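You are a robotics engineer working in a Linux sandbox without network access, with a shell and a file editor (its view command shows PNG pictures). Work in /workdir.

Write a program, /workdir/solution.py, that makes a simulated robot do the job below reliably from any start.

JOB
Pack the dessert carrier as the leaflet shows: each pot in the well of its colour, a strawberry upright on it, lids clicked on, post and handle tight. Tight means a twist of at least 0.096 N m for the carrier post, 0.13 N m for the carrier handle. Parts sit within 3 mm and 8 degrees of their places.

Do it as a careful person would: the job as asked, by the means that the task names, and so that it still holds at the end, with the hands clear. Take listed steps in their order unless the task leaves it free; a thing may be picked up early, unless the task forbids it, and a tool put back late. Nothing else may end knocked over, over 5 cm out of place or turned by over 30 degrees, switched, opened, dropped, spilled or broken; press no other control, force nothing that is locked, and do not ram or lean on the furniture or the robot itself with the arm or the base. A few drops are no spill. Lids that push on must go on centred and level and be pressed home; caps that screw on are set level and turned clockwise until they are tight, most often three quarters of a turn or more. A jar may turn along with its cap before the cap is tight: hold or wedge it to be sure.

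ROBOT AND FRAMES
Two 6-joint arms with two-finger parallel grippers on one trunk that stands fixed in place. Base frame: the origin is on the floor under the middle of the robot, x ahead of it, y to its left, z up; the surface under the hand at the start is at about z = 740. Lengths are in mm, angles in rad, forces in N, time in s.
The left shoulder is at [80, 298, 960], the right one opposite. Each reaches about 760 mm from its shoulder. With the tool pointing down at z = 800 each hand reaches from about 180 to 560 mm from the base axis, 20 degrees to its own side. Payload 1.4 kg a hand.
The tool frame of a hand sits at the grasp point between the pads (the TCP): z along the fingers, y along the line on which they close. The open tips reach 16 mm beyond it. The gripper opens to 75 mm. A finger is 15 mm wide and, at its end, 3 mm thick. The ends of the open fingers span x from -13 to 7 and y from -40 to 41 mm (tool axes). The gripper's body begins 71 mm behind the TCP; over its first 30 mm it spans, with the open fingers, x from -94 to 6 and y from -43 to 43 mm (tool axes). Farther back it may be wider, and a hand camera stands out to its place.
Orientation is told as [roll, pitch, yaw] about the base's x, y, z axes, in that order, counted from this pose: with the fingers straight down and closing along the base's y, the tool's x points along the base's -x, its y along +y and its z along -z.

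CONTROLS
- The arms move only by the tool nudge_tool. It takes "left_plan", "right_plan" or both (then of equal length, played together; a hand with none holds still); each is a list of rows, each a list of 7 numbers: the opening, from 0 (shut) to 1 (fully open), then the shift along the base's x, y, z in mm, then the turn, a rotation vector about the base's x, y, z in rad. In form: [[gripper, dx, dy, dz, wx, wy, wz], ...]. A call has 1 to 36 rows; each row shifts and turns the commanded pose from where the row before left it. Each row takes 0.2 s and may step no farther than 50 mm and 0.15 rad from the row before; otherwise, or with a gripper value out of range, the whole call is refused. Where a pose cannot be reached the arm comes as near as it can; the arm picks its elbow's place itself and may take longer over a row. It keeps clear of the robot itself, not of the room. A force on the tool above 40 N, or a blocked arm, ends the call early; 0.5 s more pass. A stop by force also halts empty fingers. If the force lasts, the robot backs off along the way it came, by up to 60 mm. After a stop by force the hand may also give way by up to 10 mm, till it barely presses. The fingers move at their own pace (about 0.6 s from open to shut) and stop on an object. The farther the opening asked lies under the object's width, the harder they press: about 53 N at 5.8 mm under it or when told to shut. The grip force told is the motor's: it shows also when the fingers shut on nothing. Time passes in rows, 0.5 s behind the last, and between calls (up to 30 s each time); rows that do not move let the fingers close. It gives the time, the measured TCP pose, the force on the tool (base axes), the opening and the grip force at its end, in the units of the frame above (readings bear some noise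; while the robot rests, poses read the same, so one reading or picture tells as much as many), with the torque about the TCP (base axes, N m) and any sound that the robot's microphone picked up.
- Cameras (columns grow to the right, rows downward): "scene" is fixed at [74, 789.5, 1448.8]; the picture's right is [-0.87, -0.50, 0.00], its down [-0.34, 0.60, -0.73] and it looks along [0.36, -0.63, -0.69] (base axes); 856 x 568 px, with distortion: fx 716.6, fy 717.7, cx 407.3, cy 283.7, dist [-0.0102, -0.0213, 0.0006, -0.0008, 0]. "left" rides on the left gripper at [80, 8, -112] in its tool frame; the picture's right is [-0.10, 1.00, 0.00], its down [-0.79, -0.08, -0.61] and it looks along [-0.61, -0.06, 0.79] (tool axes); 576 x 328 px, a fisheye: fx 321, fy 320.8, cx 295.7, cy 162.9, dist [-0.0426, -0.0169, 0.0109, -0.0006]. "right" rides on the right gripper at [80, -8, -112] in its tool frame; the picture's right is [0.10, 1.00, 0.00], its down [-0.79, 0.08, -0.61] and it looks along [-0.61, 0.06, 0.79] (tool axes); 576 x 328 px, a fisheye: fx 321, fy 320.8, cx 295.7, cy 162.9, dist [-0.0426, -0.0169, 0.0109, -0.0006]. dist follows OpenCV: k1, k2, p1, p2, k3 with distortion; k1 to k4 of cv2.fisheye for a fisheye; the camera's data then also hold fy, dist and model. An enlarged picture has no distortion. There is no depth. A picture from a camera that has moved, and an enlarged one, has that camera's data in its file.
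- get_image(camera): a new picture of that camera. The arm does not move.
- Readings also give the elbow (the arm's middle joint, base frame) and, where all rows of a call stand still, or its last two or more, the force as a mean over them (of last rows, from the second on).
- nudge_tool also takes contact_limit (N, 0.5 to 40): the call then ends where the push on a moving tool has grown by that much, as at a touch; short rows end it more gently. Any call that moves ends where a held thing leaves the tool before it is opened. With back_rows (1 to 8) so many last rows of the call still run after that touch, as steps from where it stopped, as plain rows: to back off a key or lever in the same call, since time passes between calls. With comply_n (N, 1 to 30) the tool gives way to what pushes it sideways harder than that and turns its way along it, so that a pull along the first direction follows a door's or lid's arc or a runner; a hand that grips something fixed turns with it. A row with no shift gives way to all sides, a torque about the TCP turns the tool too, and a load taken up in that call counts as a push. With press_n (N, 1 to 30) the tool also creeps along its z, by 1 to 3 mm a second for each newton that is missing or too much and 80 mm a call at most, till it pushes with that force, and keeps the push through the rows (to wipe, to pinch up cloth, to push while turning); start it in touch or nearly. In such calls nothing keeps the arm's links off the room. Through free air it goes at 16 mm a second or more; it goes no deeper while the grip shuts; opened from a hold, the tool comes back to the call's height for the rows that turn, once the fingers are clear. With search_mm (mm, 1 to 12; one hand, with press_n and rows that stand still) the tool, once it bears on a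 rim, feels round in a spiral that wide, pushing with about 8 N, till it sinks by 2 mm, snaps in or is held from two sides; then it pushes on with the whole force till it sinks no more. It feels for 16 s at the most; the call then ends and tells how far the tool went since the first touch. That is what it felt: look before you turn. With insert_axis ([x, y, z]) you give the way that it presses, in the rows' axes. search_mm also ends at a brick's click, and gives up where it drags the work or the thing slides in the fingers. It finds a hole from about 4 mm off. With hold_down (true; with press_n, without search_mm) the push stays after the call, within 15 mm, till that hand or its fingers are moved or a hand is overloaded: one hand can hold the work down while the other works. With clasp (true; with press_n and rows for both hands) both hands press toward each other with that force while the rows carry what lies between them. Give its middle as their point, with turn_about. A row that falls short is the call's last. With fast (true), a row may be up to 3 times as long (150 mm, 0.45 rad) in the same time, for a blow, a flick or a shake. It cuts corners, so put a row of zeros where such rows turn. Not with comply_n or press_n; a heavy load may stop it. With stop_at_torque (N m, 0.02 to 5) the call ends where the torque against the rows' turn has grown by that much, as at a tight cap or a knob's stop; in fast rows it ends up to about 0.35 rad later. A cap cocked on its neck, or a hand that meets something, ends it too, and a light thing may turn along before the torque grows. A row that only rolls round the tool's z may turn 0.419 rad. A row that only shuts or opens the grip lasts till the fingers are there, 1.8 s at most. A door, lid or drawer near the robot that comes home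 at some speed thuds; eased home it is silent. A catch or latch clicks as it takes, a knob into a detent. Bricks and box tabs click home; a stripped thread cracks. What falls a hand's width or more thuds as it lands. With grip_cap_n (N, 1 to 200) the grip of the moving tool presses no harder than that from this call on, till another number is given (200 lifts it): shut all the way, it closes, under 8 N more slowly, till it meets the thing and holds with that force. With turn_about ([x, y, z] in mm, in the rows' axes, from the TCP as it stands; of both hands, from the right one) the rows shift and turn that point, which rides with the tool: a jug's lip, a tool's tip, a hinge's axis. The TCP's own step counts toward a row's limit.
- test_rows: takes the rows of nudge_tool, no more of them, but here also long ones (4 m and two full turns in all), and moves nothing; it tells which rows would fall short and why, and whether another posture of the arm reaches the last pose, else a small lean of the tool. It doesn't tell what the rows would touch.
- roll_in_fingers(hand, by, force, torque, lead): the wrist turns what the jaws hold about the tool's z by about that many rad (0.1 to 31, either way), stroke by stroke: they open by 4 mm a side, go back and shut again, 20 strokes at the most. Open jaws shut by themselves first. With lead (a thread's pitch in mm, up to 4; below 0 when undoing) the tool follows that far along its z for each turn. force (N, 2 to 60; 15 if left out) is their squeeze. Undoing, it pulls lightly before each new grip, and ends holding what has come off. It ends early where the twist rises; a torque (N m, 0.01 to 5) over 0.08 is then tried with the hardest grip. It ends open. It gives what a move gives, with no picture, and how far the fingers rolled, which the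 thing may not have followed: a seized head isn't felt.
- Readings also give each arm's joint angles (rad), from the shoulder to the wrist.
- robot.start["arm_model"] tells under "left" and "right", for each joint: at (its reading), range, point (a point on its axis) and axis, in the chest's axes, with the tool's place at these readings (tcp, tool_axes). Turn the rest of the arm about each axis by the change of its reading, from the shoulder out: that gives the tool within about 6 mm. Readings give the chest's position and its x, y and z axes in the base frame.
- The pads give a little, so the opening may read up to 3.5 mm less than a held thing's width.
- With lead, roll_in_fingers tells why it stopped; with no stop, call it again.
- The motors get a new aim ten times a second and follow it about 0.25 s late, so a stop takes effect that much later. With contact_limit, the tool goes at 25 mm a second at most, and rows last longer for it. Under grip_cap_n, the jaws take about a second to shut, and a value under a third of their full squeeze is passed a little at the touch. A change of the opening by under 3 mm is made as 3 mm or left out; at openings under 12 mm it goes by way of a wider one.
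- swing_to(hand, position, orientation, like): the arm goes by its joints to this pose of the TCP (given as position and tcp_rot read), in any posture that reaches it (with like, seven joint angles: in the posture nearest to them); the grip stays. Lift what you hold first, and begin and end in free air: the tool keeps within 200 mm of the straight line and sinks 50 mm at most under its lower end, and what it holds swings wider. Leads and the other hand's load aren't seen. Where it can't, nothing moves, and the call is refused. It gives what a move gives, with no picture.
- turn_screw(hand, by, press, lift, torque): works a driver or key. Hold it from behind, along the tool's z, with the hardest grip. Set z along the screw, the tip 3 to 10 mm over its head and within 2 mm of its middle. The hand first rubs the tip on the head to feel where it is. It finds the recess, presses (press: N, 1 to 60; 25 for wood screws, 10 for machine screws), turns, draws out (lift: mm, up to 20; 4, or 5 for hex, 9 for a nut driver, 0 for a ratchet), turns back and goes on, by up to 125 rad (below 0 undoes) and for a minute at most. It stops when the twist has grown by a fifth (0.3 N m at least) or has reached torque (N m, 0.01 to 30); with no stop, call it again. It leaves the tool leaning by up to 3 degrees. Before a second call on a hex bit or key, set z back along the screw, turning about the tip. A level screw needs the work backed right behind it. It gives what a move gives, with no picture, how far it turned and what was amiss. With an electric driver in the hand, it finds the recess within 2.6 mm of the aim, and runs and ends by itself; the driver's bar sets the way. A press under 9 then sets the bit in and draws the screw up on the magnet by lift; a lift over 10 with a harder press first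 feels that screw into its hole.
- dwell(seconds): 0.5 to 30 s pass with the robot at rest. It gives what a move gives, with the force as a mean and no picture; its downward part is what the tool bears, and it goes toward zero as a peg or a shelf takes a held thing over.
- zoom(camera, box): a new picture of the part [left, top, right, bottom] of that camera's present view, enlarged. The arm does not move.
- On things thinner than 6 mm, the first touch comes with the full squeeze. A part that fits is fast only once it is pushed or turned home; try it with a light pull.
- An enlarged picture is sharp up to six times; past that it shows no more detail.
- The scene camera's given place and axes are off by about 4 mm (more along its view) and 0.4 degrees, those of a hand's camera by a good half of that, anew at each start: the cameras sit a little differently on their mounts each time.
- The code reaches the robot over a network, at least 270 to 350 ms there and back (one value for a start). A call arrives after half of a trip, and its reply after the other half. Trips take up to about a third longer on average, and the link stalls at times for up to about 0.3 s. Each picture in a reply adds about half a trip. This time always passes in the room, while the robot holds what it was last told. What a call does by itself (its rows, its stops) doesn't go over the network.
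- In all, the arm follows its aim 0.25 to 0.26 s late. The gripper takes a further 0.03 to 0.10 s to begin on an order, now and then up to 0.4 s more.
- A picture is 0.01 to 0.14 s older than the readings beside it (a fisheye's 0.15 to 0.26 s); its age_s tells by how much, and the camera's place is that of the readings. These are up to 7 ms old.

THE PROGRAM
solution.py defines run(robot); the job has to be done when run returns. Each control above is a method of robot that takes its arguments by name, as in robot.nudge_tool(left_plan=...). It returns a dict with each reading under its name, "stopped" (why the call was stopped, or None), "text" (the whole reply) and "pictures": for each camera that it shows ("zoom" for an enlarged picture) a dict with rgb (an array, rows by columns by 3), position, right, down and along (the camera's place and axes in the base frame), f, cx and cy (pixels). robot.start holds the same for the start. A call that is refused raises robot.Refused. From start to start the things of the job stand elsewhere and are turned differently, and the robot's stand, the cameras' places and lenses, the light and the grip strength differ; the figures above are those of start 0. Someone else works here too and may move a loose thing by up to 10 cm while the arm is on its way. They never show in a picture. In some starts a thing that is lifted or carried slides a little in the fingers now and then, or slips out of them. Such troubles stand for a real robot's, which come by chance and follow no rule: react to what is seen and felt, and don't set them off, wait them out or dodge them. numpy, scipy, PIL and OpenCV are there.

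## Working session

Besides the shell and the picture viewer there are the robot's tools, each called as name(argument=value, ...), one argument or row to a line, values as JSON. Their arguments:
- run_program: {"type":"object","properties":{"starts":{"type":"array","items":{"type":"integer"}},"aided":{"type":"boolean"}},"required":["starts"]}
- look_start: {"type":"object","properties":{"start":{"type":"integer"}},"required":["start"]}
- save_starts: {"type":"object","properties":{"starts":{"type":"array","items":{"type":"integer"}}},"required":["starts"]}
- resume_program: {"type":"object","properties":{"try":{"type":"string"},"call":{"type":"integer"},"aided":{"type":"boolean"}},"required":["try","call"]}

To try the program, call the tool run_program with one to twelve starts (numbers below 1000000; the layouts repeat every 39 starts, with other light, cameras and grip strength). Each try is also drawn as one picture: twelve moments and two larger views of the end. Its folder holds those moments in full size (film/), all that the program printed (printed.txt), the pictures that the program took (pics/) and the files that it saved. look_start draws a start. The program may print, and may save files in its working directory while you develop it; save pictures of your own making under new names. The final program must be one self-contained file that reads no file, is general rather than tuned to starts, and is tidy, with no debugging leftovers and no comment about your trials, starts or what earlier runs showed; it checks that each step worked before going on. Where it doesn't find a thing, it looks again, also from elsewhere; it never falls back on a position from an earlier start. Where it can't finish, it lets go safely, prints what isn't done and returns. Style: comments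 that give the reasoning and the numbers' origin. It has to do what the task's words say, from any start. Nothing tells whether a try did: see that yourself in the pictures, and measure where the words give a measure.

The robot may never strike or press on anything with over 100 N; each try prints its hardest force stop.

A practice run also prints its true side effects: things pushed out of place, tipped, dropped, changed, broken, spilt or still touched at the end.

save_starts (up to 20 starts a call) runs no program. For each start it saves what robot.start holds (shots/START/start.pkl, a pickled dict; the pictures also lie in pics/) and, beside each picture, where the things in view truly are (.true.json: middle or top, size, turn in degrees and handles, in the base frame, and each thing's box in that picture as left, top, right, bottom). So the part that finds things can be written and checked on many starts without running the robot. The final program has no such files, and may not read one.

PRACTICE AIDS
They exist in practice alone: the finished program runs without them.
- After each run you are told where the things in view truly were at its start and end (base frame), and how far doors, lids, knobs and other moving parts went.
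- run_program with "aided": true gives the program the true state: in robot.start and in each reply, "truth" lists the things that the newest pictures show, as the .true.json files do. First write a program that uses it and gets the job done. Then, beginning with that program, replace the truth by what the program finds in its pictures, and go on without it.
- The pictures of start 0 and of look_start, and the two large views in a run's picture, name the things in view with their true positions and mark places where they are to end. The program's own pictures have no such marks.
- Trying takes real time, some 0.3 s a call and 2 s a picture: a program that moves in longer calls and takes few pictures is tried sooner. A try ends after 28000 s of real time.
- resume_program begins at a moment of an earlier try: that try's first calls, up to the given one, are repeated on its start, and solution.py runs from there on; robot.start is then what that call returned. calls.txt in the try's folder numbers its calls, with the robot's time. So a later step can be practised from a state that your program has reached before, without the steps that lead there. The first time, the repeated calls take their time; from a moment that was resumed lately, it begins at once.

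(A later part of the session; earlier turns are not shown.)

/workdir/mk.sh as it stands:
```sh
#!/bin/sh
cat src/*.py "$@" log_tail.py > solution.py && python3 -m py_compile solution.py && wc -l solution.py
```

```bash
cd /workdir && python3 modes.py "{44:'drop',46:'drop',47:'drop1',48:'drop',49:'drop',69:'drop',62:'drop1',40:'base',41:'lid',45:'lid'}" 2 && ./mk.sh ex12.py && cat src/c_arm.py
```

```text
2214 solution.py
# ---------------------------------------------------------------------- arms

# Link lengths as robot.start["arm_model"] gives them, with all joints at zero.
SHOULDER_OUT, UPPER_ARM, FOREARM, ELBOW_KINK, WRIST = 20.0, 264.0, 252.24, 0.2402, 74.0
TCP_FROM_WRIST = np.array([44.0, 0.0, 166.3])
JOINTS = [0, 1, 3, 4, 5, 6]  # of the seven readings; the third is fixed
YAW, SHOULDER, ELBOW, PITCH, SWING, ROLL = range(6)
STIFFNESS = np.array([80.0, 80.0, 80.0, 10.0, 10.0, 10.0])  # N m/rad, from the sag under a known load
OPEN = 75.0

# The true hand is not where it is read. Its error is modelled by joint offsets, joint sag per N m
# and a shift and tilt of the arm's foot; these are their expected sizes.
ERROR_SPREAD = np.array([0.04] * 6 + [0.004, 0.004, 0.012, 0.012] + [3.0] * 3 + [0.012] * 3)

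# Friction leaves a joint behind its command by (1, load, way, way * |load|) times these, in rad.
LAG_GUESS = 1e-3 * np.array([[0, 0, 6, 0], [0, 0, 10, 1.6], [2, 0, 11, 0], [0, 0, 10, 0], [0, 0, 10, 0], [0, 0, 9, 0]])
LAG_SPREAD = 1e-3 * np.array([[1, 1, 2, 1], [4, 0.6, 4, 0.5], [4, 0.6, 4, 0.5], [3, 3, 4, 3], [3, 3, 4, 3], [2, 1, 4, 1]])


class Trouble(Exception):
    """A step did not work."""


def turns(axis, angles):
    return Rotation.from_rotvec(np.outer(np.ravel(angles), np.eye(3)[axis])).as_matrix().reshape(*np.shape(angles), 3, 3)


def finger(width, side):
    """The corners of a finger's tip, middle and root sections (x from, x to, thickness, z), from its silhouette."""
    sections = ((-4.6, 6.9, 2.9, 15.7), (-26, 6.5, 7.8, -10.5), (-46, 7, 22, -45), (-62, 7, 26, -50), (-66, 7, 26, -66))
    return np.array([[(x, side * (width / 2 + y), z) for x in (back, front) for y in (0.15, thick)]
                     for back, front, thick, z in sections])


def hand_screens(width):
    """What the hand hides from its own camera."""
    pieces = [Body(np.vstack(finger(width, side)[k:k + n]), ("black", "grey"), count=40)
              for side in (1, -1) for k, n in ((0, 2), (1, 2), (2, 3))]
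    return pieces + [Body(rounded_box((51, 56, 20), 1, (-42, 0, -81)), None)]


class Arm:
    """One arm: its kinematics, its calibration and moves that make up for joint friction."""

    def __init__(self, robot, name):
        self.robot, self.name, self.side = robot, name, 1 if name == "right" else -1
        model = robot.start["arm_model"][name]
        self.stops = np.array(model["range"])[JOINTS] + [0.005, -0.005]
        self.limits = self.stops + [0.035, -0.035]
        self.limits[ELBOW, 0] = 0.55  # short of the straight arm, where small steps need great joint moves
        self.root = np.array([*model["point"][0][:2], robot.start["chest position"][2]])
        self.errors, self.sightings = np.zeros(len(ERROR_SPREAD)), []
        self.lags, self.lag_model = [[] for _ in JOINTS], LAG_GUESS.copy()
        self.snapped = False
        self.read(robot.start)
        self.command, self.way, self.bias = self.q.copy(), np.zeros(6), np.zeros(6)
        self.aimed = self.forward(self.q)  # the robot's commanded pose
        self.opening, self.table, self.held, self.parked = min(self.width, OPEN), None, None, False
        self.mount = inv(self.forward(self.q)) @ camera_pose(robot.start["pictures"][name])

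    # -- kinematics

    def forward(self, q):
        """The tool's pose for joint angles, as the robot reckons it."""
        q = np.moveaxis(np.asarray(q, float), -1, 0)
        upper, fore, pitch = q[1], q[1] + q[2] - ELBOW_KINK, q[1] + q[2] + q[3]
        out = SHOULDER_OUT + UPPER_ARM * np.sin(upper) + FOREARM * np.sin(fore) + WRIST * np.sin(pitch)
        up = UPPER_ARM * np.cos(upper) + FOREARM * np.cos(fore) + WRIST * np.cos(pitch)
        yaw = self.side * q[0]
        frame = np.zeros((*np.shape(out), 4, 4))
        frame[..., :3, :3] = (turns(2, yaw) @ turns(1, pitch) @ turns(0, self.side * (q[4] - np.pi / 2))
                              @ turns(2, self.side * q[5]))
        wrist = self.root + np.stack([out * np.cos(yaw), out * np.sin(yaw), up], -1)
        frame[..., :3, 3], frame[..., 3, 3] = wrist + frame[..., :3, :3] @ TCP_FROM_WRIST, 1
        return frame

    def wrist_angles(self, yaw, axes):
        local = turns(2, -yaw) @ axes
        return (np.arctan2(-local[..., 0, 2], -local[..., 2, 2]) + np.pi,
                np.pi / 2 - self.side * np.arcsin(local[..., 1, 2].clip(-1, 1)),
                self.side * np.arctan2(local[..., 1, 0], local[..., 1, 1]))

    def backward(self, frame):
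        x, y, z = np.moveaxis(frame[..., :3, 3] - frame[..., :3, :3] @ TCP_FROM_WRIST - self.root, -1, 0)
        yaw = np.arctan2(y, x)
        pitch, swing, roll = self.wrist_angles(yaw, frame[..., :3, :3])
        out, up = np.hypot(x, y) - SHOULDER_OUT - WRIST * np.sin(pitch), z - WRIST * np.cos(pitch)
        bend = np.arccos(np.clip((out ** 2 + up ** 2 - UPPER_ARM ** 2 - FOREARM ** 2) / (2 * UPPER_ARM * FOREARM), -1, 1))
        upper = np.arctan2(out, up) - np.arctan2(FOREARM * np.sin(bend), UPPER_ARM + FOREARM * np.cos(bend))
        return np.stack([self.side * yaw, upper, bend + ELBOW_KINK, pitch - upper - bend - ELBOW_KINK, swing, roll], -1)

    @staticmethod
    def loads(q):
        """Rough gravity torques (N m) on the joints, for links of about a kilogram each."""
        q = np.moveaxis(np.asarray(q, float), -1, 0)
        pitch = q[1] + q[2] + q[3]
        hand = np.sin(pitch) * (1.0 + 0.6 * np.sin(q[4]))
        elbow = 5.2 * np.sin(q[1] + q[2] - ELBOW_KINK) + hand
        return np.stack([0 * hand, 8.5 * np.sin(q[1]) + elbow, elbow, hand, 0.6 * np.cos(pitch) * np.cos(q[4]), 0 * hand], -1)

    def bends(self, q, errors):
        return errors[:6] + self.loads(q) * np.r_[0, errors[6:10], 0]

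    def foot(self, errors):
        return nudged(pose(self.root), errors[10:]) @ pose(-self.root)

    def tool(self, q=None, errors=None):
        """Where the tool truly is."""
        q, errors = self.q if q is None else q, self.errors if errors is None else errors
        return self.foot(errors) @ self.forward(q + self.bends(q, errors))

    def solve(self, frame):
        """The joint readings at which the tool truly is at frame."""
        true = self.backward(inv(self.foot(self.errors)) @ frame)
        return true - self.bends(true - self.bends(true, self.errors), self.errors)

    def room(self, q):
        """How far the joints are from their limits; negative where a pose is out of reach."""
        return np.minimum(q - self.limits[:, 0], self.limits[:, 1] - q).min(-1)

    def slopes(self, q, point=(0, 0, 0), model=None):
        """Shift of a point of the tool, and the tool's turn, per rad of each joint."""
        frames = (model or self.tool)(q + 1e-5 * np.vstack([np.zeros(6), np.eye(6)])) @ pose(point)
        return np.stack([gap(frame, frames[0]) for frame in frames[1:]], 1) / 1e-5

    # -- readings and rows

    def read(self, reply):
        """Blend the joint readings (good to 0.8 mrad) with the tool's (0.2 mm, 0.5 mrad)."""
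        q = np.array(reply[self.name + "_joint angles"])[JOINTS]
        frame = pose(reply[self.name + "_position"],
                     Rotation.from_euler("xyz", reply[self.name + "_tcp_rot"]).as_matrix() @ DOWN_AXES)
        weight = np.array([4e-3] * 3 + [1.6] * 3)
        slopes = self.slopes(q, model=self.forward) * weight[:, None]
        self.q = q + np.linalg.solve(slopes.T @ slopes + np.eye(6), slopes.T @ (gap(frame, self.forward(q)) * weight))
        self.width, self.squeeze = reply[self.name + "_width"], reply[self.name + "_gripper_force"]
        self.force = np.array(reply.get(self.name + "_mean force", reply[self.name + "_force"]))
        self.torque = np.array(reply[self.name + "_torque"])
        self.reply, self.snapped = reply, self.snapped or "snap" in str(reply.get("heard"))

    def send(self, commands, still=2, **options):
        """Command a series of joint angles, one to a row; False if the robot stopped early."""
        # Rows are steps, so a pose that the robot can't take would leave all the later ones astray.
        path = np.vstack([self.command, commands])
        if self.room(path).min() < min(self.room(self.command), 0) - 0.1 or abs(np.diff(path, axis=0)).max() > 0.8:
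            raise Trouble(f"the {self.name} arm can't go that way")
        commands, rows = np.clip(commands, *self.stops.T), []
        for frame in self.forward(commands):
            step = gap(frame, self.aimed)
            for parts in range(int(max(norm(step[:3]) / 49.5, norm(step[3:]) / 0.149)) + 1, 0, -1):
                # The robot rounds each shift to 0.1 mm, which adds up over many rows unless the rest is carried on.
                step = gap(frame, self.aimed) / parts
                rows.append(np.r_[step[:3].round(1), step[3:].round(4)])
                self.aimed = nudged(self.aimed, rows[-1])
        rows = [[self.opening / OPEN, *map(float, row)] for row in rows + [np.zeros(6)] * still]
        for first in range(0, len(rows), 36):
            self.read(self.robot.nudge_tool(**{self.name + "_plan": rows[first:first + 36]}, **options))
            if self.reply["stopped"] or "short by" in self.reply["text"]:
                self.resync()
                return False
        self.command = commands[-1]
        return True

    def resync(self):
        """After a stop the robot's commanded pose is unknown: give it a known one, where the arm is."""
        reply = self.reply
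        self.command, self.way, self.bias = self.q.copy(), np.zeros(6), np.zeros(6)
        frame = self.aimed = self.forward(self.q)
        angles = Rotation.from_matrix(frame[:3, :3] @ DOWN_AXES).as_euler("xyz")
        try:
            self.read(self.robot.swing_to(hand=self.name, position=frame[:3, 3].tolist(), orientation=angles.tolist(),
                                          like=list(reply[self.name + "_joint angles"])))
        except self.robot.Refused:
            pass
        self.reply = reply

    # -- friction

    def lag_terms(self, q, way):
        load = self.loads(q)
        return np.stack([np.ones(6), load, way, way * abs(load)], -1)

    def lag(self, q, way):
        return (self.lag_terms(q, way) * self.lag_model).sum(1)

    def learn_lag(self, moved):
        """Refit the friction of the joints that have just slid to rest in free air."""
        terms = self.lag_terms(self.q, self.way)
        for k in np.flatnonzero(moved):
            lag = self.command[k] - self.q[k]
            if abs(lag - terms[k] @ self.lag_model[k]) < 0.025:
                self.lags[k] = self.lags[k][-40:] + [np.r_[terms[k] * LAG_SPREAD[k], lag - terms[k] @ LAG_GUESS[k]]]
                data = np.array(self.lags[k]) / 0.003
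                change = np.linalg.solve(data[:, :4].T @ data[:, :4] + np.eye(4), data[:, :4].T @ data[:, 4])
                self.lag_model[k] = LAG_GUESS[k] + change * LAG_SPREAD[k]

    def follow(self, path, free=True, extra=0.0, **options):
        """Go through joint angles, each joint's command leading it by its friction, plus `extra`."""
        commands, reached, slid, bias = [], self.q.copy(), np.zeros(6), self.bias
        for q, more in zip(path, np.broadcast_to(extra, np.shape(path))):
            moves = abs(q - reached) > 5e-4
            way = np.where(moves, np.sign(q - reached), self.way)
            slid = np.where(way == self.way, slid, 0) + abs(q - reached) * moves
            # A joint that goes on the way it came keeps, for a while, the lag that it was seen to have.
            bias = np.where(way == self.way, bias, 0) * np.exp(-abs(q - reached) / 0.3)
            self.way, reached = way, np.where(moves, q, reached)
            # A joint that is to stay is commanded to the middle of its friction, where it sticks best.
            commands.append(reached + self.lag(reached, way * (slid > 0)) + bias * (slid > 0) + more)
        before = self.q
        done = self.send(np.array(commands), **options)
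        self.bias = bias * done
        if done and free:
            self.learn_lag(slid > 0.012)
            seen = (self.command - self.q - self.lag(self.q, self.way)).clip(-0.02, 0.02)
            # Half of a slid joint's lag beyond the model is chance; that of a stuck joint is all real.
            stuck = abs(self.q - before) < 0.0015
            self.bias = np.where(slid > 0, np.where(stuck, np.where(seen * self.way > 0, seen, bias), (seen + bias) / 2), bias)
        return done

    def glide(self, *legs, speed=46.0, **options):
        """Follow lines of joint angles at up to `speed` mm a row, easing in and out of each."""
        steps = [self.q]
        for leg in legs:
            path = np.vstack([steps[-1], leg])
            frames = self.forward(path)
            turn = Rotation.from_matrix(frames[1:, :3, :3] @ frames[:-1, :3, :3].transpose(0, 2, 1)).magnitude()
            rows = np.r_[0, np.cumsum(np.maximum(norm(np.diff(frames[:, :3, 3], axis=0)) / speed, turn / 0.135) + 1e-9)]
            count = np.arange(int(rows[-1]) + 3 if rows[-1] > 0.01 else 1)
            marks = np.cumsum(np.minimum(np.minimum((count + 1) / 2, (len(count) - count) ** 1.5 / 6), 1))
            steps += list(np.stack([np.interp(marks * rows[-1] / marks[-1], rows, angle) for angle in path.T], 1))
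        return self.follow(np.array(steps[1:]), **options)

    # -- moves

    def line(self, start, end):
        """Joint angles along a straight line between two poses of the tool."""
        step = gap(end, start)
        shares = np.linspace(0, 1, int(max(norm(step[:3]) / 8, norm(step[3:]) / 0.05)) + 2)[1:]
        return self.solve(np.array([nudged(start, share * step) for share in shares]))

    def sweep(self, start, end):
        """Joint angles from one posture to another, with the hand kept level in between."""
        shares = np.linspace(0, 1, int(abs(end - start).max() / 0.04) + 2)[1:, None]
        path = start + shares * (end - start)
        axes = self.forward(path)[:, :3, :3]
        up = np.einsum("nij,nj->ni", axes, (1 - shares) * self.forward(start)[2, :3] + shares * axes[-1, 2])
        axes = Rotation.from_rotvec(np.cross(up / norm(up)[:, None], UP)).as_matrix() @ axes
        pitch, swing, roll = self.wrist_angles(self.side * path[:, YAW], axes)
        path[:, PITCH:] = np.c_[pitch - path[:, SHOULDER] - path[:, ELBOW], swing, roll]
        return path.clip(*(self.limits + [-0.03, 0.03]).T)

    def above(self, frame, height):
        """The pose raised to a height, and drawn in or pushed out until it is within reach."""
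        if height <= frame[2, 3]:
            return frame
        out = (frame[:3, 3] - self.root) * [1, 1, 0]
        shifts = [UP * (height - frame[2, 3]) * rise + out / norm(out) * reach
                  for rise in (1, 0.7, 0.4) for reach in sorted(range(-160, 100, 10), key=abs)]
        frames = np.array([shifted(frame, shift) for shift in shifts] + [frame])
        return frames[np.argmax(np.r_[self.room(self.solve(frames))[:-1] > 0, True])]

    def nearest(self, target, point=(0, 0, 0), tilt=0.02, height=0.3):
        """Joint angles that bring a point of the tool to its place at the target pose, moving few joints.

        The wrist's joints stop more exactly than the great ones, so they do the work as long as the
        tool's attitude stays within `tilt` and the point's height within `height`.
        """
        goal, weight = target @ pose(point), np.array([1, 1, 0.3 / height, 5, 5, 5])
        for joints in ([PITCH, SWING], [PITCH, SWING, ROLL], [SHOULDER, PITCH, SWING], [SHOULDER, PITCH, SWING, ROLL],
                       [YAW, SHOULDER, PITCH, SWING, ROLL], [SHOULDER, ELBOW, PITCH, SWING, ROLL]):
            q = self.q.copy()
            for _ in range(3):
                miss = gap(goal, self.tool(q) @ pose(point))
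                q[joints] += np.linalg.lstsq(self.slopes(q, point)[:, joints] * weight[:, None], miss * weight, rcond=None)[0]
            miss = gap(goal, self.tool(q) @ pose(point))
            if (norm(miss[:2]) < 0.3 and abs(miss[2]) < height and norm(miss[3:5]) < tilt and abs(miss[5]) < 0.04
                    and self.room(q) > -0.03):
                return q
        return self.solve(target)

    def settle(self, target, point=(0, 0, 0), within=0.8, tilt=0.02, height=2.5, tries=4):
        """Correct the pose until the point is within so many mm of its place; gives the remaining miss."""
        for left in range(tries, -1, -1):
            miss = gap(target @ pose(point), self.tool() @ pose(point))
            if left == 0 or (norm(miss[:2]) < within and abs(miss[2]) < height + 0.5 and norm(miss[3:5]) < 1.3 * tilt
                             and abs(miss[5]) < 0.06):
                return miss
            self.glide([self.nearest(target, point, tilt, height)], speed=8)

    def dipped(self, point, height):
        """The joint angles at which the shoulder alone has brought a point of the tool to a height."""
        q = self.q.copy()
        for _ in range(3):
            q[SHOULDER] += (height - apply(self.tool(q), point)[2]) / self.slopes(q, point)[2, SHOULDER]
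        return q

    def aim(self, point, goal, within):
        """Steer with the wrist until the shoulder alone will bring a point of the tool down onto a goal.

        Every joint that slides stops a millimetre or so off, so the last move is left to a single one.
        """
        for left in range(6, -1, -1):
            low = self.dipped(point, goal[2])
            miss, slopes = (goal - apply(self.tool(low), point))[:2], self.slopes(low, point)
            say("aim", miss)  # DEV
            if norm(miss) < within * (1.5 if left < 3 else 1) or not left:
                return
            wrist = slopes[:, [PITCH, SWING]]
            step = np.linalg.solve((wrist - np.outer(slopes[:, SHOULDER], wrist[2] / slopes[2, SHOULDER]))[:2], miss)
            q = self.q.copy()
            q[[PITCH, SWING]] += step * (abs(step) > 0.35 * abs(step).max())
            self.follow([q])

    def dip(self, point, height, force=0.0):
        """Bring a point of the tool to a height with the shoulder alone, or press with a force short of it."""
        q = self.dipped(point, height)
        path = np.linspace(self.q, q, 4)[1:]
        return self.follow(path, not force, np.outer([0, 0.5, 1], self.push(q, force, point)))

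    def sunk(self, point, goal):
        """Joint angles that take a point of the tool down to a goal; the wrist steers, so no great joint turns back."""
        q = self.q.copy()
        for _ in range(3):
            miss, slopes = goal - apply(self.tool(q), point), self.slopes(q, point)
            q += np.linalg.solve(slopes, [0, 0, miss[2], 0, 0, 0]) * [0, 1, 1, 1, 0, 0]
            q[[PITCH, SWING]] += np.linalg.solve(slopes[:2, [PITCH, SWING]], miss[:2])
        return q

    def push(self, q, force, point):
        """What to add to a command so that a point of the tool presses down with a force."""
        return -self.slopes(q, point)[2] / 1000 * force / STIFFNESS

    def grip(self, opening, force=200.0):
        """Move the fingers, pressing with no more than `force`."""
        self.opening = float(np.clip(opening, 0, OPEN))
        self.send([self.command], still=0, grip_cap_n=force)
        for _ in range(6):
            before = self.width
            if abs(self.width - self.opening) < 2:
                break
            self.send([self.command], still=0)
            if abs(self.width - before) < 0.5 and self.squeeze > 0.3 * min(force, 10):
                break

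    def rest(self):
        """Take the friction's lead out of the command, so that nothing pulls on what the hand touches."""
        return self.follow([self.q], free=False, still=0)

    # -- the camera

    def look(self):
        picture = self.robot.get_image(camera=self.name)["pictures"][self.name]
        view = View(picture, self.tool() @ self.mount)
        view.arm, view.q, view.opening = self, self.q.copy(), self.width
        self.mask(view)
        self.table = view.classify(self.table).table
        return view

    def mask(self, view):
        view.hidden[:] = 0
        for body in hand_screens(view.opening):
            outline = view.pixels(apply(inv(self.mount), body.outline(self.mount[:3, 3])[0]))
            cv2.fillPoly(view.hidden, [np.rint(outline).astype(np.int32)], 1)
        view.hidden = cv2.dilate(view.hidden, np.ones((7, 7), np.uint8))

    def calibrate_mount(self, views):
        """Find where the camera sits on the hand from the outline of the open fingers."""
        screens = hand_screens(OPEN)
        edges, rest = [screens[k] for k in (0, 1, 3, 4)], Body(rounded_box((60, 80, 25), 1, (-50, 0, -67)), None)
        for view in views:
            view.hidden[:] = 0
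        fit = Fit(lambda x: [(view, inv(nudged(self.mount, x)), edges, edges + [rest]) for view in views],
                  [2.5] * 3 + [0.003] * 3, (12, 6, 3, 2))
        if fit.support > 0.5:
            self.mount = nudged(self.mount, fit.x)
        for view in views:
            self.mask(view)


def camera_pose(picture):
    return pose(picture["position"],
                Rotation.from_matrix(np.array([picture["right"], picture["down"], picture["along"]]).T).as_matrix())
```

```bash
cd /workdir && cat src/d_things.py src/e_world.py
```

```text
# -------------------------------------------------------------------- things

GRID_STEP = 4.0
GRID = np.stack(np.meshgrid(np.arange(100, 920, GRID_STEP), np.arange(-800, 800, GRID_STEP), indexing="ij"), -1)


@functools.lru_cache(20)
def grid_pixels(view, camera, height):
    eye = np.frombuffer(camera).reshape(4, 4)[:3, 3]
    uv = view.project(np.dstack([GRID, np.full(GRID.shape[:2], TABLE + height)])).astype(np.float32)
    near = norm(GRID - eye[:2]) < 1.9 * (eye[2] - TABLE - height)  # not at a grazing angle
    return uv, (view.visible(uv) & near).astype(np.float32)


def ground(view, names, height):
    """The share of some colours over the grid, taken to lie at a height above the table, and where it is in view."""
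    uv, seen = grid_pixels(view, view.frame.tobytes(), height)
    return view.share(names, uv) * seen, seen


def largest_patch(mask):
    _, labels, stats, _ = cv2.connectedComponentsWithStats(mask.astype(np.uint8))
    return mask & (labels == 1 + np.argmax(np.r_[stats[1:, cv2.CC_STAT_AREA], 0]))


def average(image, kernel):
    return cv2.filter2D(image, -1, kernel, borderType=cv2.BORDER_CONSTANT)


def around(reach):
    steps = np.arange(-int(reach / GRID_STEP), int(reach / GRID_STEP) + 1) * GRID_STEP
    return np.stack(np.meshgrid(steps, steps, indexing="ij"), -1)


def ring(inner, outer):
    return lambda at: (norm(at) >= inner) & (norm(at) <= outer)


def patch(half_x, half_y, x=0, y=0):
    return lambda at: (abs(at - (x, y)) <= (half_x, half_y)).all(-1)


def border(half_x, half_y, width):
    return lambda at: patch(half_x + width, half_y + width)(at) & ~patch(half_x, half_y)(at)


class Kind:
    """A kind of thing. Its frame is in the middle of its underside, z up as it stands when packed.

    bodies give its outline and solids what it hides. marks are (height, region, colours, weight):
    the weighted shares of colours in regions of level planes add up to about 1 where it stands.
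    A lopsided thing has several looks, as it may face any way.
    """

    def __init__(self, name, number, radius, height, bodies, marks, solids=None, period=None, rests=np.eye(4), stacked=False):
        self.name, self.number, self.radius, self.height = name, number, radius, height
        self.bodies, self.marks, self.period, self.rests, self.kernels = bodies, marks, period, rests, None
        self.solids = solids or [Body(lathe([(radius, 0), (radius, height)]))]
        self.own_screens, self.looks = bodies if stacked else [], [bodies]

    def spot(self, view, least=0.5):
        """The places in a view that match the marks, best first."""
        cells = np.argwhere(ground(view, self.marks[0][2], self.marks[0][0])[0] > 0.5)
        if len(cells) < 5:
            return []
        area = around(1.45 * self.radius + 28)
        crop = tuple(slice(max(low - len(area), 0), high + len(area)) for low, high in zip(cells.min(0), cells.max(0)))
        maps = [[one[crop] for one in ground(view, names, height)] for height, _, names, _ in self.marks]
        yaws = np.linspace(0, self.period, int(self.period * self.radius / 12), endpoint=False) if self.period else [0.0]
        if self.kernels is None:
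            self.kernels = np.array([[region(area @ rot(yaw * UP)[:2, :2]) for _, region, _, _ in self.marks]
                                     for yaw in yaws], np.float32)
            self.kernels /= self.kernels.sum((2, 3), keepdims=True)
        # A first, rough score over all yaws at once picks the places worth a closer look.
        rough, grid, found = self.score(maps, self.kernels.mean(0)), GRID[crop], []
        for _ in range(self.number + 1):
            cell = np.array(np.unravel_index(rough.argmax(), rough.shape))
            if rough[tuple(cell)] < (0.1 if self.period else least):
                break
            rough[norm(grid - grid[tuple(cell)]) < max(1.5 * self.radius, 30)] = 0
            slack = int(self.radius / 3 / GRID_STEP) if self.period else 0
            window, near = (tuple(slice(max(c - reach, 0), c + reach + 1) for c in cell)
                            for reach in (len(area) // 2 + slack, slack))
            scores, part = np.zeros((len(yaws), *rough.shape), np.float32), [(a[window], b[window]) for a, b in maps]
            for score, kernels in zip(scores, self.kernels):
                score[window] = self.score(part, kernels)
            scores = scores[(slice(None), *near)]
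            k, row, column = np.unravel_index(scores.argmax(), scores.shape)
            if scores.max() > least:
                found.append((float(scores.max()), upright(*grid[near][row, column], yaw=yaws[k]) @ self.rests))
        return sorted(found, key=lambda one: -one[0])

    def score(self, maps, kernels):
        return sum(mark[3] * average(share, kernel) / np.maximum(average(seen, kernel), 0.6)
                   for (share, seen), mark, kernel in zip(maps, self.marks, kernels))


# Sizes in mm, measured in close pictures.
PLATE_HALF, PLATE_TOP, RING_TOP, STUD_TOP = 95.0, 16.0, 28.3, 28.0
WELLS = np.array([(47.35, 47.35, PLATE_TOP), (-47.35, 47.35, PLATE_TOP), (-47.35, -47.35, PLATE_TOP), (47.35, -47.35, PLATE_TOP)])
FLUFF_TOP, POST_SHOULDER, BOARD_TOP, MAT_TOP, PEG_OFFSET = 51.5, 93.0, 8.0, 6.0, 75.0
STEM, BAR_MIDDLE = 26.5, 35.2

RING_COLOURS = FLAVOURS + ("floor",)
WOOD, METAL, GLOOM = ("wood", "yellow"), ("white", "grey", "black", "brown"), ("black", "grey")
RINGS = [Body(lathe([(32.95, 0), (32.95, 11.7), (32.35, 12.3)], well), RING_COLOURS, ("white",), 48) for well in WELLS]
HOLES = [Hole(lathe([(27.8, 0), (27.8, 9.4), (30.8, 12.3)], well), ("white",), RING_COLOURS, 36) for well in WELLS]
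PLATE = Body(rounded_box((PLATE_HALF, PLATE_HALF, 8), 3.4, (0, 0, 8)), ("white",), ("table",), 80)


def on_rings(at):
    return abs(norm(abs(at) - WELLS[0, :2]) - 30) < 5


BASE = Kind("base", 1, 95, RING_TOP, [PLATE] + RINGS + HOLES,
            [(20, on_rings, RING_COLOURS, 0.7), (20, lambda at: patch(92, 92)(at) & ~on_rings(at), ("white",), 0.6),
             (20, lambda at: patch(92, 92)(at) & ~on_rings(at), RING_COLOURS + ("table", "wood"), -0.6),
             (20, border(100, 100, 10), ("white",), -0.3)], [PLATE] + RINGS, np.pi / 2)
POTS = {colour: Kind(colour + " pot", 1, 27, 60, [Body(lathe([(24.9, FLUFF_TOP)]), (colour,), faint=True)],
                     [(50, ring(0, 23), (colour,), 0.85), (28, ring(0, 20), (colour,), 0.3),
                      (50, ring(29, 40), (colour,), -0.5), (0, ring(50, 55), (colour,), -0.7)])
        for colour in FLAVOURS}
PACK = Kind("cool pack", 1, 27, 68,
            [Body(lathe([(24, 0), (27.1, 3), (27.1, 65.2), (24, 68.3)]), ("blue",), count=70),
             Hole(lathe([(9.7, 68.3)]), None, ("blue",), 24, faint=True)],
            [(66, ring(12, 25), ("blue",), 0.6), (4, ring(0, 24), ("blue",), 0.5), (66, ring(30, 40), ("blue",), -0.4)])
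BERRY_FLESH = lathe([(9, 0), (12.2, 3), (13.5, 7), (13.4, 12), (11.6, 18), (8.1, 24), (3.8, 28), (1, 30)])
BERRY = Kind("strawberry", 4, 14, 30, [Body(BERRY_FLESH, ("red",), count=40)],
             [(14, ring(0, 11), ("red",), 1.0), (14, ring(22, 32), ("red", "pink", "white"), -1.0)])
# A strawberry is a little oval, and its tip lies 4 mm to one side.
LOPSIDED = BERRY_FLESH @ [[1, 0.06, 0], [0.06, 1, 0], [0, 0, 1]] + np.outer(4.7 * (BERRY_FLESH[:, 2] / 30) ** 2 - 0.7, [1, 0, 0])
BERRY.looks = [[Body(LOPSIDED @ rot(yaw * UP), ("red",), count=40)] for yaw in RING[::6]]
LID = Kind("lid", 4, 30.5, 38,
           [Body(lathe([(30.6, 0), (30.6, 10.3), (29.9, 11.3)]), ("white", "grey"), faint=True),
            Hole(lathe([(23.9, 9.8), (23.9, 11.3)]), None, ("white",), 36)],
           [(11, ring(24, 30), ("white",), 1.2), (11, ring(0, 18), ("white",), -0.6), (11, ring(35, 42), ("white",), -0.6)],
           [Body(lathe([(30.5, 0), (30.5, 11)])), Body(lathe([(25, 11), (24, 30), (12, 38)]))])
DISC = Kind("keeper disc", 1, 82, 18,
            [Body(lathe([(82.4, 0), (82.4, 3.5)]), WOOD, count=90), Body(lathe([(16, 17.5)]), WOOD, count=30, faint=True),
             Hole(lathe([(4.3, 17.5)]), None, WOOD, 12, faint=True)],
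            [(4, ring(50, 80), WOOD, 1.0), (4, ring(86, 104), WOOD, -1.5)],
            [Body(lathe([(82, 0), (82, 4)])), Body(lathe([(16, 4), (16, 18)]))])
POST = Kind("post", 1, 9, 121,
            [Body(lathe([(3.7, 100), (3.7, 120), (3, 121)]), METAL, count=30, faint=True),
             Body(lathe([(7.6, 0), (9, 1.5), (9, 91.5), (7.6, POST_SHOULDER)]), count=60)],
            [(8, ring(10, 22), ("green",), 0.55), (124, ring(0, 4), METAL, 0.25), (113, ring(0, 4), METAL, 0.25),
             (101, ring(0, 8), METAL, 0.35), (116, ring(17, 22), METAL, -0.5)],
            [Body(lathe([(9, 0), (9, POST_SHOULDER)])), Body(lathe([(4, POST_SHOULDER), (4, 121)]))],
            rests=pose((0, 0, BOARD_TOP)), stacked=True)
HANDLE_BODIES = [Body(rounded_box((36.3, 10.1, 8.8), 6, (0, 0, BAR_MIDDLE)), GLOOM),
                 Body(lathe([(10.9, 0), (10.9, STEM)]), GLOOM, count=36)]
HANDLE = Kind("handle", 1, 36, 44, HANDLE_BODIES,
              [(40, patch(33, 7), GLOOM, 1.0), (40, border(42, 26, 10), GLOOM, -0.7)], HANDLE_BODIES, np.pi, stacked=True)
# A lying handle's frame is under the middle of its bar; its thicker stem tips it by 3 degrees.
HANDLE_LYING = pose((0, -35, 11), rot([-np.radians(93), 0, 0]))
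LAID_BODIES = [Body(apply(HANDLE_LYING, body.points), GLOOM, count=body.count) for body in HANDLE_BODIES]
LAID_HANDLE = Kind("handle", 1, 36, 22, LAID_BODIES,
                   [(11, patch(33, 7, 0, 10), GLOOM, 0.7), (11, patch(8, 10, 0, -12), GLOOM, 0.4),
                    (11, border(44, 30, 10), GLOOM, -0.9),
                    (11, lambda at: patch(9, 9, 28, -18)(at) | patch(9, 9, -28, -18)(at), GLOOM, -0.3)],
                   LAID_BODIES, 2 * np.pi, pose((0, 11, 0)), stacked=True)
KINDS = [POST, PACK, *POTS.values(), BERRY, LID, DISC, LAID_HANDLE]

# What makes a sighting: the least score of the marks, and share and number of outline points found.
PROOF = {**dict.fromkeys(KINDS, (0.6, 0.45, 14)), **dict.fromkeys(POTS.values(), (0.72, 0.6, 20)),
         POST: (0.9, 0.52, 24), HANDLE: (0.6, 0.6, 30), LAID_HANDLE: (0.6, 0.65, 30)}


def placed(bodies, frame):
    return [Body(apply(frame, body.points)) for body in bodies]


def best_fit(fits):
    return max(fits, key=lambda fit: fit.score)


def locate(view, kind, frame, spread, reaches=(8, 4, 2.5, 2), screens=()):
    """Fit a thing's outline to a view, from a guess of its pose; screens are bodies, in the room, that may hide it.

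    spread tells how far off the guess may be: sideways and in height (mm), in tilt and in yaw (rad).
    """
    screens, to_camera = placed(screens, inv(frame)) + kind.own_screens, inv(view.frame)
    sideways, height, tilt, yaw = spread
    fit = best_fit(Fit(lambda x: [(view, to_camera @ nudged(frame, x), bodies, screens)],
                       [sideways, sideways, height, tilt, tilt, yaw if kind.period else 1e-6], reaches)
                   for bodies in (kind.looks if norm(gap(frame, view.frame)[:3]) < 250 else [kind.bodies]))
    fit.frame = nudged(frame, fit.x)
    return fit


def proven(kind, fit):
    return fit.support > PROOF[kind][1] and fit.count >= PROOF[kind][2]
# --------------------------------------------------------------- calibration

def calibrate(arms, base):
    """Fit both arms' error models to all the sightings of the base and of known places; gives the base's pose."""
    size = len(ERROR_SPREAD)
    data = [[np.array(column) for column in zip(*arm.sightings)] for arm in arms]

    def residuals(x):
        out = [x[:-3]]
        for k, arm in enumerate(arms):
            if arm.sightings:
                q, in_camera, whiten, known = data[k]
                place = np.where(np.isnan(known), upright(*x[-3:-1], yaw=x[-1]), known)
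                seen = arm.tool(q, x[k * size:(k + 1) * size] * ERROR_SPREAD) @ arm.mount @ in_camera
                miss = np.c_[(seen - place)[:, :3, 3], rotvec(seen[:, :3, :3] @ place[:, :3, :3].transpose(0, 2, 1))]
                out.append(np.einsum("nij,nj->ni", whiten, miss).ravel())
        return np.concatenate(out)

    first = np.r_[np.ravel([arm.errors / ERROR_SPREAD for arm in arms]), base[:2, 3], yaw_of(base)]
    x = least_squares(residuals, first, loss="soft_l1", f_scale=2.0, x_scale="jac", max_nfev=15).x
    for k, arm in enumerate(arms):
        arm.errors = x[k * size:(k + 1) * size] * ERROR_SPREAD
    return upright(*x[-3:-1], yaw=x[-1])


def note_sighting(view, frame, cover, known=np.full((4, 4), np.nan)):
    """Keep a sighting of the base, or of a known place; joint play adds about 0.8 mm and 3 mrad to the fit's doubt."""
    whiten = np.linalg.inv(np.linalg.cholesky(cover + np.diag([0.8, 0.8, 0.6, 0.003, 0.003, 0.003]) ** 2))
    view.arm.sightings.append((view.q, inv(view.frame) @ frame, whiten, known))


# ----------------------------------------------------------------- obstacles

# The slab on which the arms stand overhangs the table; its size is measured in pictures.
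SLAB_FRONT, SLAB_END = 160.0, 430.0
SLAB = Body(rounded_box((120, SLAB_END, 30), 0.5, (SLAB_FRONT - 120, 0, 830)), GLOOM, ("table", "floor", "brown", "pink"), 400)


def column(body):
    """An upright prism, with a rounded rectangle for its ground plan, that holds the body."""
    flat = body.points[:, :2].astype(np.float32)
    centre, size, degrees = cv2.minAreaRect(flat)
    spare = size[0] * size[1] - cv2.contourArea(cv2.convexHull(flat))
    corner = min(np.sqrt(max(spare, 0) / (4 - np.pi)), min(size) / 2)
    return np.array(centre), rot(np.radians(degrees) * UP)[:2, :2], np.array(size) / 2 - corner, corner, body.points[:, 2].max()


def beside(points, column):
    """How far points (x, y) lie outside a column's ground plan."""
    centre, axes, half, corner, _ = column
    local = abs((points - centre) @ axes) - half
    return norm(np.maximum(local, 0)) + np.minimum(local.max(-1), 0) - corner


def box_points(low, high, step):
    grid = np.stack(np.meshgrid(*(np.linspace(a, b, int((b - a) / step) + 2) for a, b in zip(low, high))), -1).reshape(-1, 3)
    return grid[((grid == low) | (grid == high)).any(1)]


def hand_points(opening):
    """Points on the fingers, the gripper's body and motor, and the camera with its bracket, as pictures show them."""
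    fingers = np.array([a + share * (b - a) for side in (1, -1) for a, b in itertools.pairwise(finger(opening, side))
                        for share in np.linspace(0, 1, int((a[0, 2] - b[0, 2]) / 9) + 1, endpoint=False)])
    root = box_points((-95, opening / 2, -66), (-76, opening / 2 + 26, -50), 30)
    camera = apply(pose((88, 0, -122), rot([0, np.pi / 4, 0])), box_points((-12, -13, -12), (12, 13, 12), 20))
    return np.vstack([fingers.reshape(-1, 3), (fingers[:, :2] + fingers[:, 2:]).reshape(-1, 3) / 2, root, root * [1, -1, 1],
                      box_points((-94, -43, -101), (7, 43, -66), 18), box_points((-74, -30, -200), (-14, 30, -125), 40),
                      box_points((8, -13, -128), (72, 13, -117), 27), camera])


WRIST_MOTOR = box_points((-146, -33, -203), (-84, 33, -133), 34)  # juts out, and does not roll with the tool


# ----------------------------------------------------------------- the world

FARTHEST = 730.0  # from an arm's foot: nothing that lies further off can be a part of the job


class Thing:
    """A thing on the table, as far as the pictures bear it out, or in a hand, or packed."""

    def __init__(self, kind, frame, doubt):
        self.kind, self.frame, self.doubt, self.trust = kind, frame, doubt, 0.0
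        self.view, self.latest = None, frame  # the last view of it, and its pose by that view alone
        self.hold = None  # its pose in the tool's frame, while it is held
        self.seat = None  # its pose in the base's frame, once it is packed
        self.turned = 0.0  # how far it has been screwed on

    def solids(self):
        return placed(self.kind.solids, self.frame)

    def middle(self):
        return apply(self.frame, UP * self.kind.height / 2)


class World:
    """Where everything is."""

    def __init__(self, robot):
        self.robot, self.arms = robot, [Arm(robot, name) for name in ("left", "right")]
        self.base, self.kinds = None, list(KINDS)
        self.sighted, self.packed = [], []
        self.bare, self.green = np.zeros((2, *GRID.shape[:2]), np.float32)  # where table and board have been seen
        self.votes = np.zeros((len(WELLS), len(FLAVOURS)))  # for each well's colour
        self.scenery = np.full(GRID.shape[:2], np.inf)  # how far off the leaflet and the like are

    def wanted(self, kind):
        """How many things of a kind should be lying on the table."""
        taken = self.packed + [arm.held for arm in self.arms if arm.held]
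        taken += [thing for thing in self.sighted if thing.kind is HANDLE and kind is LAID_HANDLE]
        return kind.number - sum(thing.kind.name == kind.name for thing in taken)

    def loose(self, *kinds):
        """The best attested things on the table."""
        return [thing for kind in kinds or self.kinds for thing in
                sorted((one for one in self.sighted if one.kind is kind), key=lambda one: -one.trust)[:max(self.wanted(kind), 0)]]

    def solids(self, without=()):
        things = self.loose() + self.packed + ([self.base] if self.base else [])
        return [body for thing in things if thing not in without for body in thing.solids()]

    def columns(self, without=()):
        feet = [Body(lathe([(50, -100), (50, 40)], arm.root)) for arm in self.arms]
        return [column(body) for body in self.solids(without) + self.board() + placed([SLAB], pose((3, 0, 0))) + feet]

    def clearance(self, arm, q, points, columns, enough=30.0):
        """For each posture of an arm: how near its wrist and some points of its tool come to anything."""
        parts = ((arm.tool(q), points), (arm.tool(q * (np.arange(6) != ROLL)), WRIST_MOTOR))
        points = np.concatenate([one @ np.swapaxes(at[..., :3, :3], -1, -2) + at[..., None, :3, 3] for at, one in parts], -2)
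        x, y, z = np.moveaxis(points, -1, 0)
        cell = np.moveaxis(((points[..., :2] - GRID[0, 0]) / GRID_STEP).astype(int).clip(0, np.array(GRID.shape[:2]) - 1), -1, 0)
        least = np.minimum(3 * (z - TABLE), enough)  # flat tops are known better than the places of things
        least = np.minimum(least, np.maximum(self.scenery[tuple(cell)], z - TABLE - 300))
        for one in columns:
            reach = abs(one[1]) @ one[2] + one[3] + enough
            near = (z < one[4] + enough) & (abs(x - one[0][0]) < reach[0]) & (abs(y - one[0][1]) < reach[1])
            if near.any():
                side, over = beside(points[near, :2], one), (z[near] - one[4]) * (3 if one[4] < TABLE + 10 else 1)
                least[near] = np.minimum(least[near], np.where(np.minimum(side, over) > 0, np.hypot(side, over), np.maximum(side, over)))
        return least.min(-1)

    def screens(self, view, point, reach, without=()):
        """The solids that may hide something within reach of a point."""
        eye, found = view.frame[:3, 3], []
        held = view.arm.held
        solids = self.solids(without) + ([] if held in (None, *without) else placed(held.kind.solids, view.arm.tool(view.q) @ held.hold))
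        for body in solids:
            middle = body.points.mean(0)
            share = (middle - eye) @ (point - eye) / norm(point - eye) ** 2
            if 0 < share < 1 and norm(eye + share * (point - eye) - middle) < reach + norm(body.points - middle).max():
                found.append(body)
        return found + [SLAB] * bool(eye[0] < SLAB_FRONT)

    def sight(self, view, thing, spread, screens=(), **options):
        """Fit a thing to a view, from where it is thought to be."""
        screens = [*screens, *self.screens(view, thing.middle(), thing.kind.radius, [thing, self.base])]
        return locate(view, thing.kind, thing.frame, spread, screens=screens, **options)

    def forget(self, thing):
        self.sighted = [one for one in self.sighted if one is not thing]

    def move_base(self, frame):
        self.base.frame = frame
        for thing in self.packed:
            thing.frame = frame @ thing.seat

    def note_wells(self, view, base):
        """Count the colours on the wells' rings while they are empty; older views fade, as the base may turn."""
        if not any(thing.kind in POTS.values() for thing in self.packed):
            uv = view.project(apply(base, [lathe([(31.5, 12)], well) for well in WELLS]))
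            self.votes = 0.7 * self.votes + np.transpose([(view.share((name,), uv) * view.visible(uv)).sum(1) for name in FLAVOURS])

    def well(self, colour):
        """The well of a colour, by the order of the four that the pictures bear out best."""
        order = max(itertools.permutations(range(len(WELLS))), key=lambda order: self.votes[order, range(len(WELLS))].sum())
        return WELLS[order[FLAVOURS.index(colour)]]

    def note_bare(self, view):
        self.bare = np.maximum(self.bare, ground(view, ("table",), 0)[0])
        self.green = np.maximum(self.green, ground(view, ("green",), BOARD_TOP)[0])

    def note_lifted(self, thing):
        """Where a thing stood on the table itself, the table is bare."""
        if thing.frame[2, 3] < TABLE + 3:
            self.bare[beside(GRID, column(thing.solids()[0])) < 9] = 1

    def board(self):
        """The green board that the post comes on, and its two pegs; nothing if it has not been seen."""
        cells = GRID[largest_patch(cv2.erode(self.green, np.ones((3, 3))) > 0.5)]
        if len(cells) < 250:
            return []
        centre, axes, half = column(Body(np.c_[cells, cells[:, 0]]))[:3]
        along = axes[:, half.argmax()]
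        frame = upright(*centre, yaw=np.arctan2(along[1], along[0]))
        return placed([Body(rounded_box((100, 35, 4), 1, (0, 0, 4)))]
                      + [Body(lathe([(5, 8), (5, 22)], (x, 0, 0))) for x in (-PEG_OFFSET, PEG_OFFSET)], frame)

    def table_top(self):
        """The bare table on the grid, without stray patches of its colour."""
        _, labels, stats, _ = cv2.connectedComponentsWithStats((self.bare > 0.5).astype(np.uint8))
        return (labels > 0) & (stats[labels, cv2.CC_STAT_AREA] > 0.1 * (labels > 0).sum())

    def map_scenery(self):
        """Great patches at the back where no table shows are the leaflet and the like: note how far away they are."""
        top = self.table_top()
        unknown = ~top & np.maximum.accumulate(top)
        for one in self.columns():
            unknown &= beside(GRID, one) > 25
        great = cv2.morphologyEx(unknown.astype(np.uint8), cv2.MORPH_OPEN, ring(0, 60)(around(60)).astype(np.uint8))
        self.scenery = cv2.distanceTransform(1 - great, cv2.DIST_L2, 5) * GRID_STEP

    def observe(self, view):
        """Bring the map of loose things up to date with a view."""
        self.note_bare(view)
        eye, plate = view.frame[:3, 3], column(self.base.solids()[0])
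        table = GRID[self.table_top()].astype(np.float32)
        for kind in filter(self.wanted, self.kinds):
            for score, frame in kind.spot(view, PROOF[kind][0]):
                if (not within(table, frame[None, :2, 3])[0] or (kind in POTS.values() and beside(frame[:2, 3], plate) < 10)
                        or min(norm(frame[:2, 3] - arm.root[:2]) for arm in self.arms) > FARTHEST):
                    continue
                known = [one for one in self.sighted if one.kind is kind and norm(one.frame[:2, 3] - frame[:2, 3]) < 26 + 0.3 * kind.radius]
                frame = self.supported(view, kind, frame)
                screens = self.screens(view, apply(frame, UP * kind.height / 2), kind.radius, known)
                fit = locate(view, kind, frame, (6, 1.5, 0.005, 0.1), (6, 4, 2.5), screens)
                if kind is POST and not proven(kind, fit):  # on its peg it may lean by 9 degrees; the marks find its tip
                    away, tip = heading(np.arctan2(*(frame[:3, 3] - eye)[1::-1])), pose(UP * kind.height)
                    fit = best_fit(locate(view, kind, nudged(frame @ tip, np.r_[0, 0, 0, lean * away]) @ inv(tip),
                                          (6, 1.5, 0.02, 0), (6, 4, 2.5), screens) for lean in (-0.13, 0.13))
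                if proven(kind, fit):
                    ray = fit.frame[:3, 3] - eye
                    doubt = 0.01 * norm(ray) ** 2 / abs(ray[2]) * np.sqrt(sum(body.count for body in kind.bodies) / fit.count)
                    self.merge(known[0] if known else None, Thing(kind, fit.frame, doubt), view)
            for thing in [one for one in self.sighted if one.kind is kind and one.view is not view]:
                self.miss(thing, view)

    def miss(self, thing, view):
        """Trust a thing less that should have been spotted in a view; forget it only if its very colour is gone."""
        eye, middle = view.frame[:3, 3], thing.middle()
        rim = middle + lathe([(thing.kind.radius + 10, 0)])[::9]
        if (norm(middle - eye) < min(480, 2 * (eye - middle)[2]) and view.visible(view.project(rim)).all()
                and not any(body.covers(eye, rim).any() for body in self.screens(view, middle, thing.kind.radius, [thing]))):
            height, region, names, _ = thing.kind.marks[0]
            area = around(thing.kind.radius + 10).reshape(-1, 2)
            marked = apply(thing.frame @ inv(thing.kind.rests), np.insert(area[region(area)], 2, height, axis=1))
            thing.trust -= 1.5 if view.share(names, view.project(marked)).mean() < 0.35 else 0.4 * thing.trust
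            if thing.trust <= 0:
                self.forget(thing)

    def merge(self, known, seen, view):
        if known is None:
            known = seen
            self.sighted.append(seen)
        else:
            turn, period = yaw_of(seen.frame) - yaw_of(known.frame), seen.kind.period
            seen.frame = seen.frame @ upright(0, 0, 0, (wrap(turn, period) if period else 0) - turn)
            step = gap(seen.frame, known.frame)
            # The nearer picture counts for much more, since its errors are not independent of the others'.
            share = known.doubt ** 4 / (known.doubt ** 4 + seen.doubt ** 4)
            known.frame, known.doubt = nudged(known.frame, share * step), min(known.doubt, seen.doubt)
        known.trust, known.view, known.latest = min(known.trust + 1, 2.5), view, seen.frame

    def supported(self, view, kind, frame):
        """A spotted thing's pose, drawn up the line of sight if it turns out to rest on the slate or the board."""
        ray = view.frame[:3, 3] - frame[:3, 3]
        if kind is BERRY:
            higher = shifted(frame, ray * MAT_TOP / ray[2])
            uv = view.project(higher[:3, 3] + lathe([(18, 0)]))
            dark, table = (view.share(names, uv).mean() for names in (GLOOM, ("table",)))
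            return higher if dark > table else frame
        if kind is LAID_HANDLE:
            higher = shifted(frame, ray * BOARD_TOP / ray[2])
            weight = apply(higher, (0, -7, 0))[:2]
            return higher if any(beside(weight, column(body)) < 3 for body in self.board()) else frame
        return frame
```

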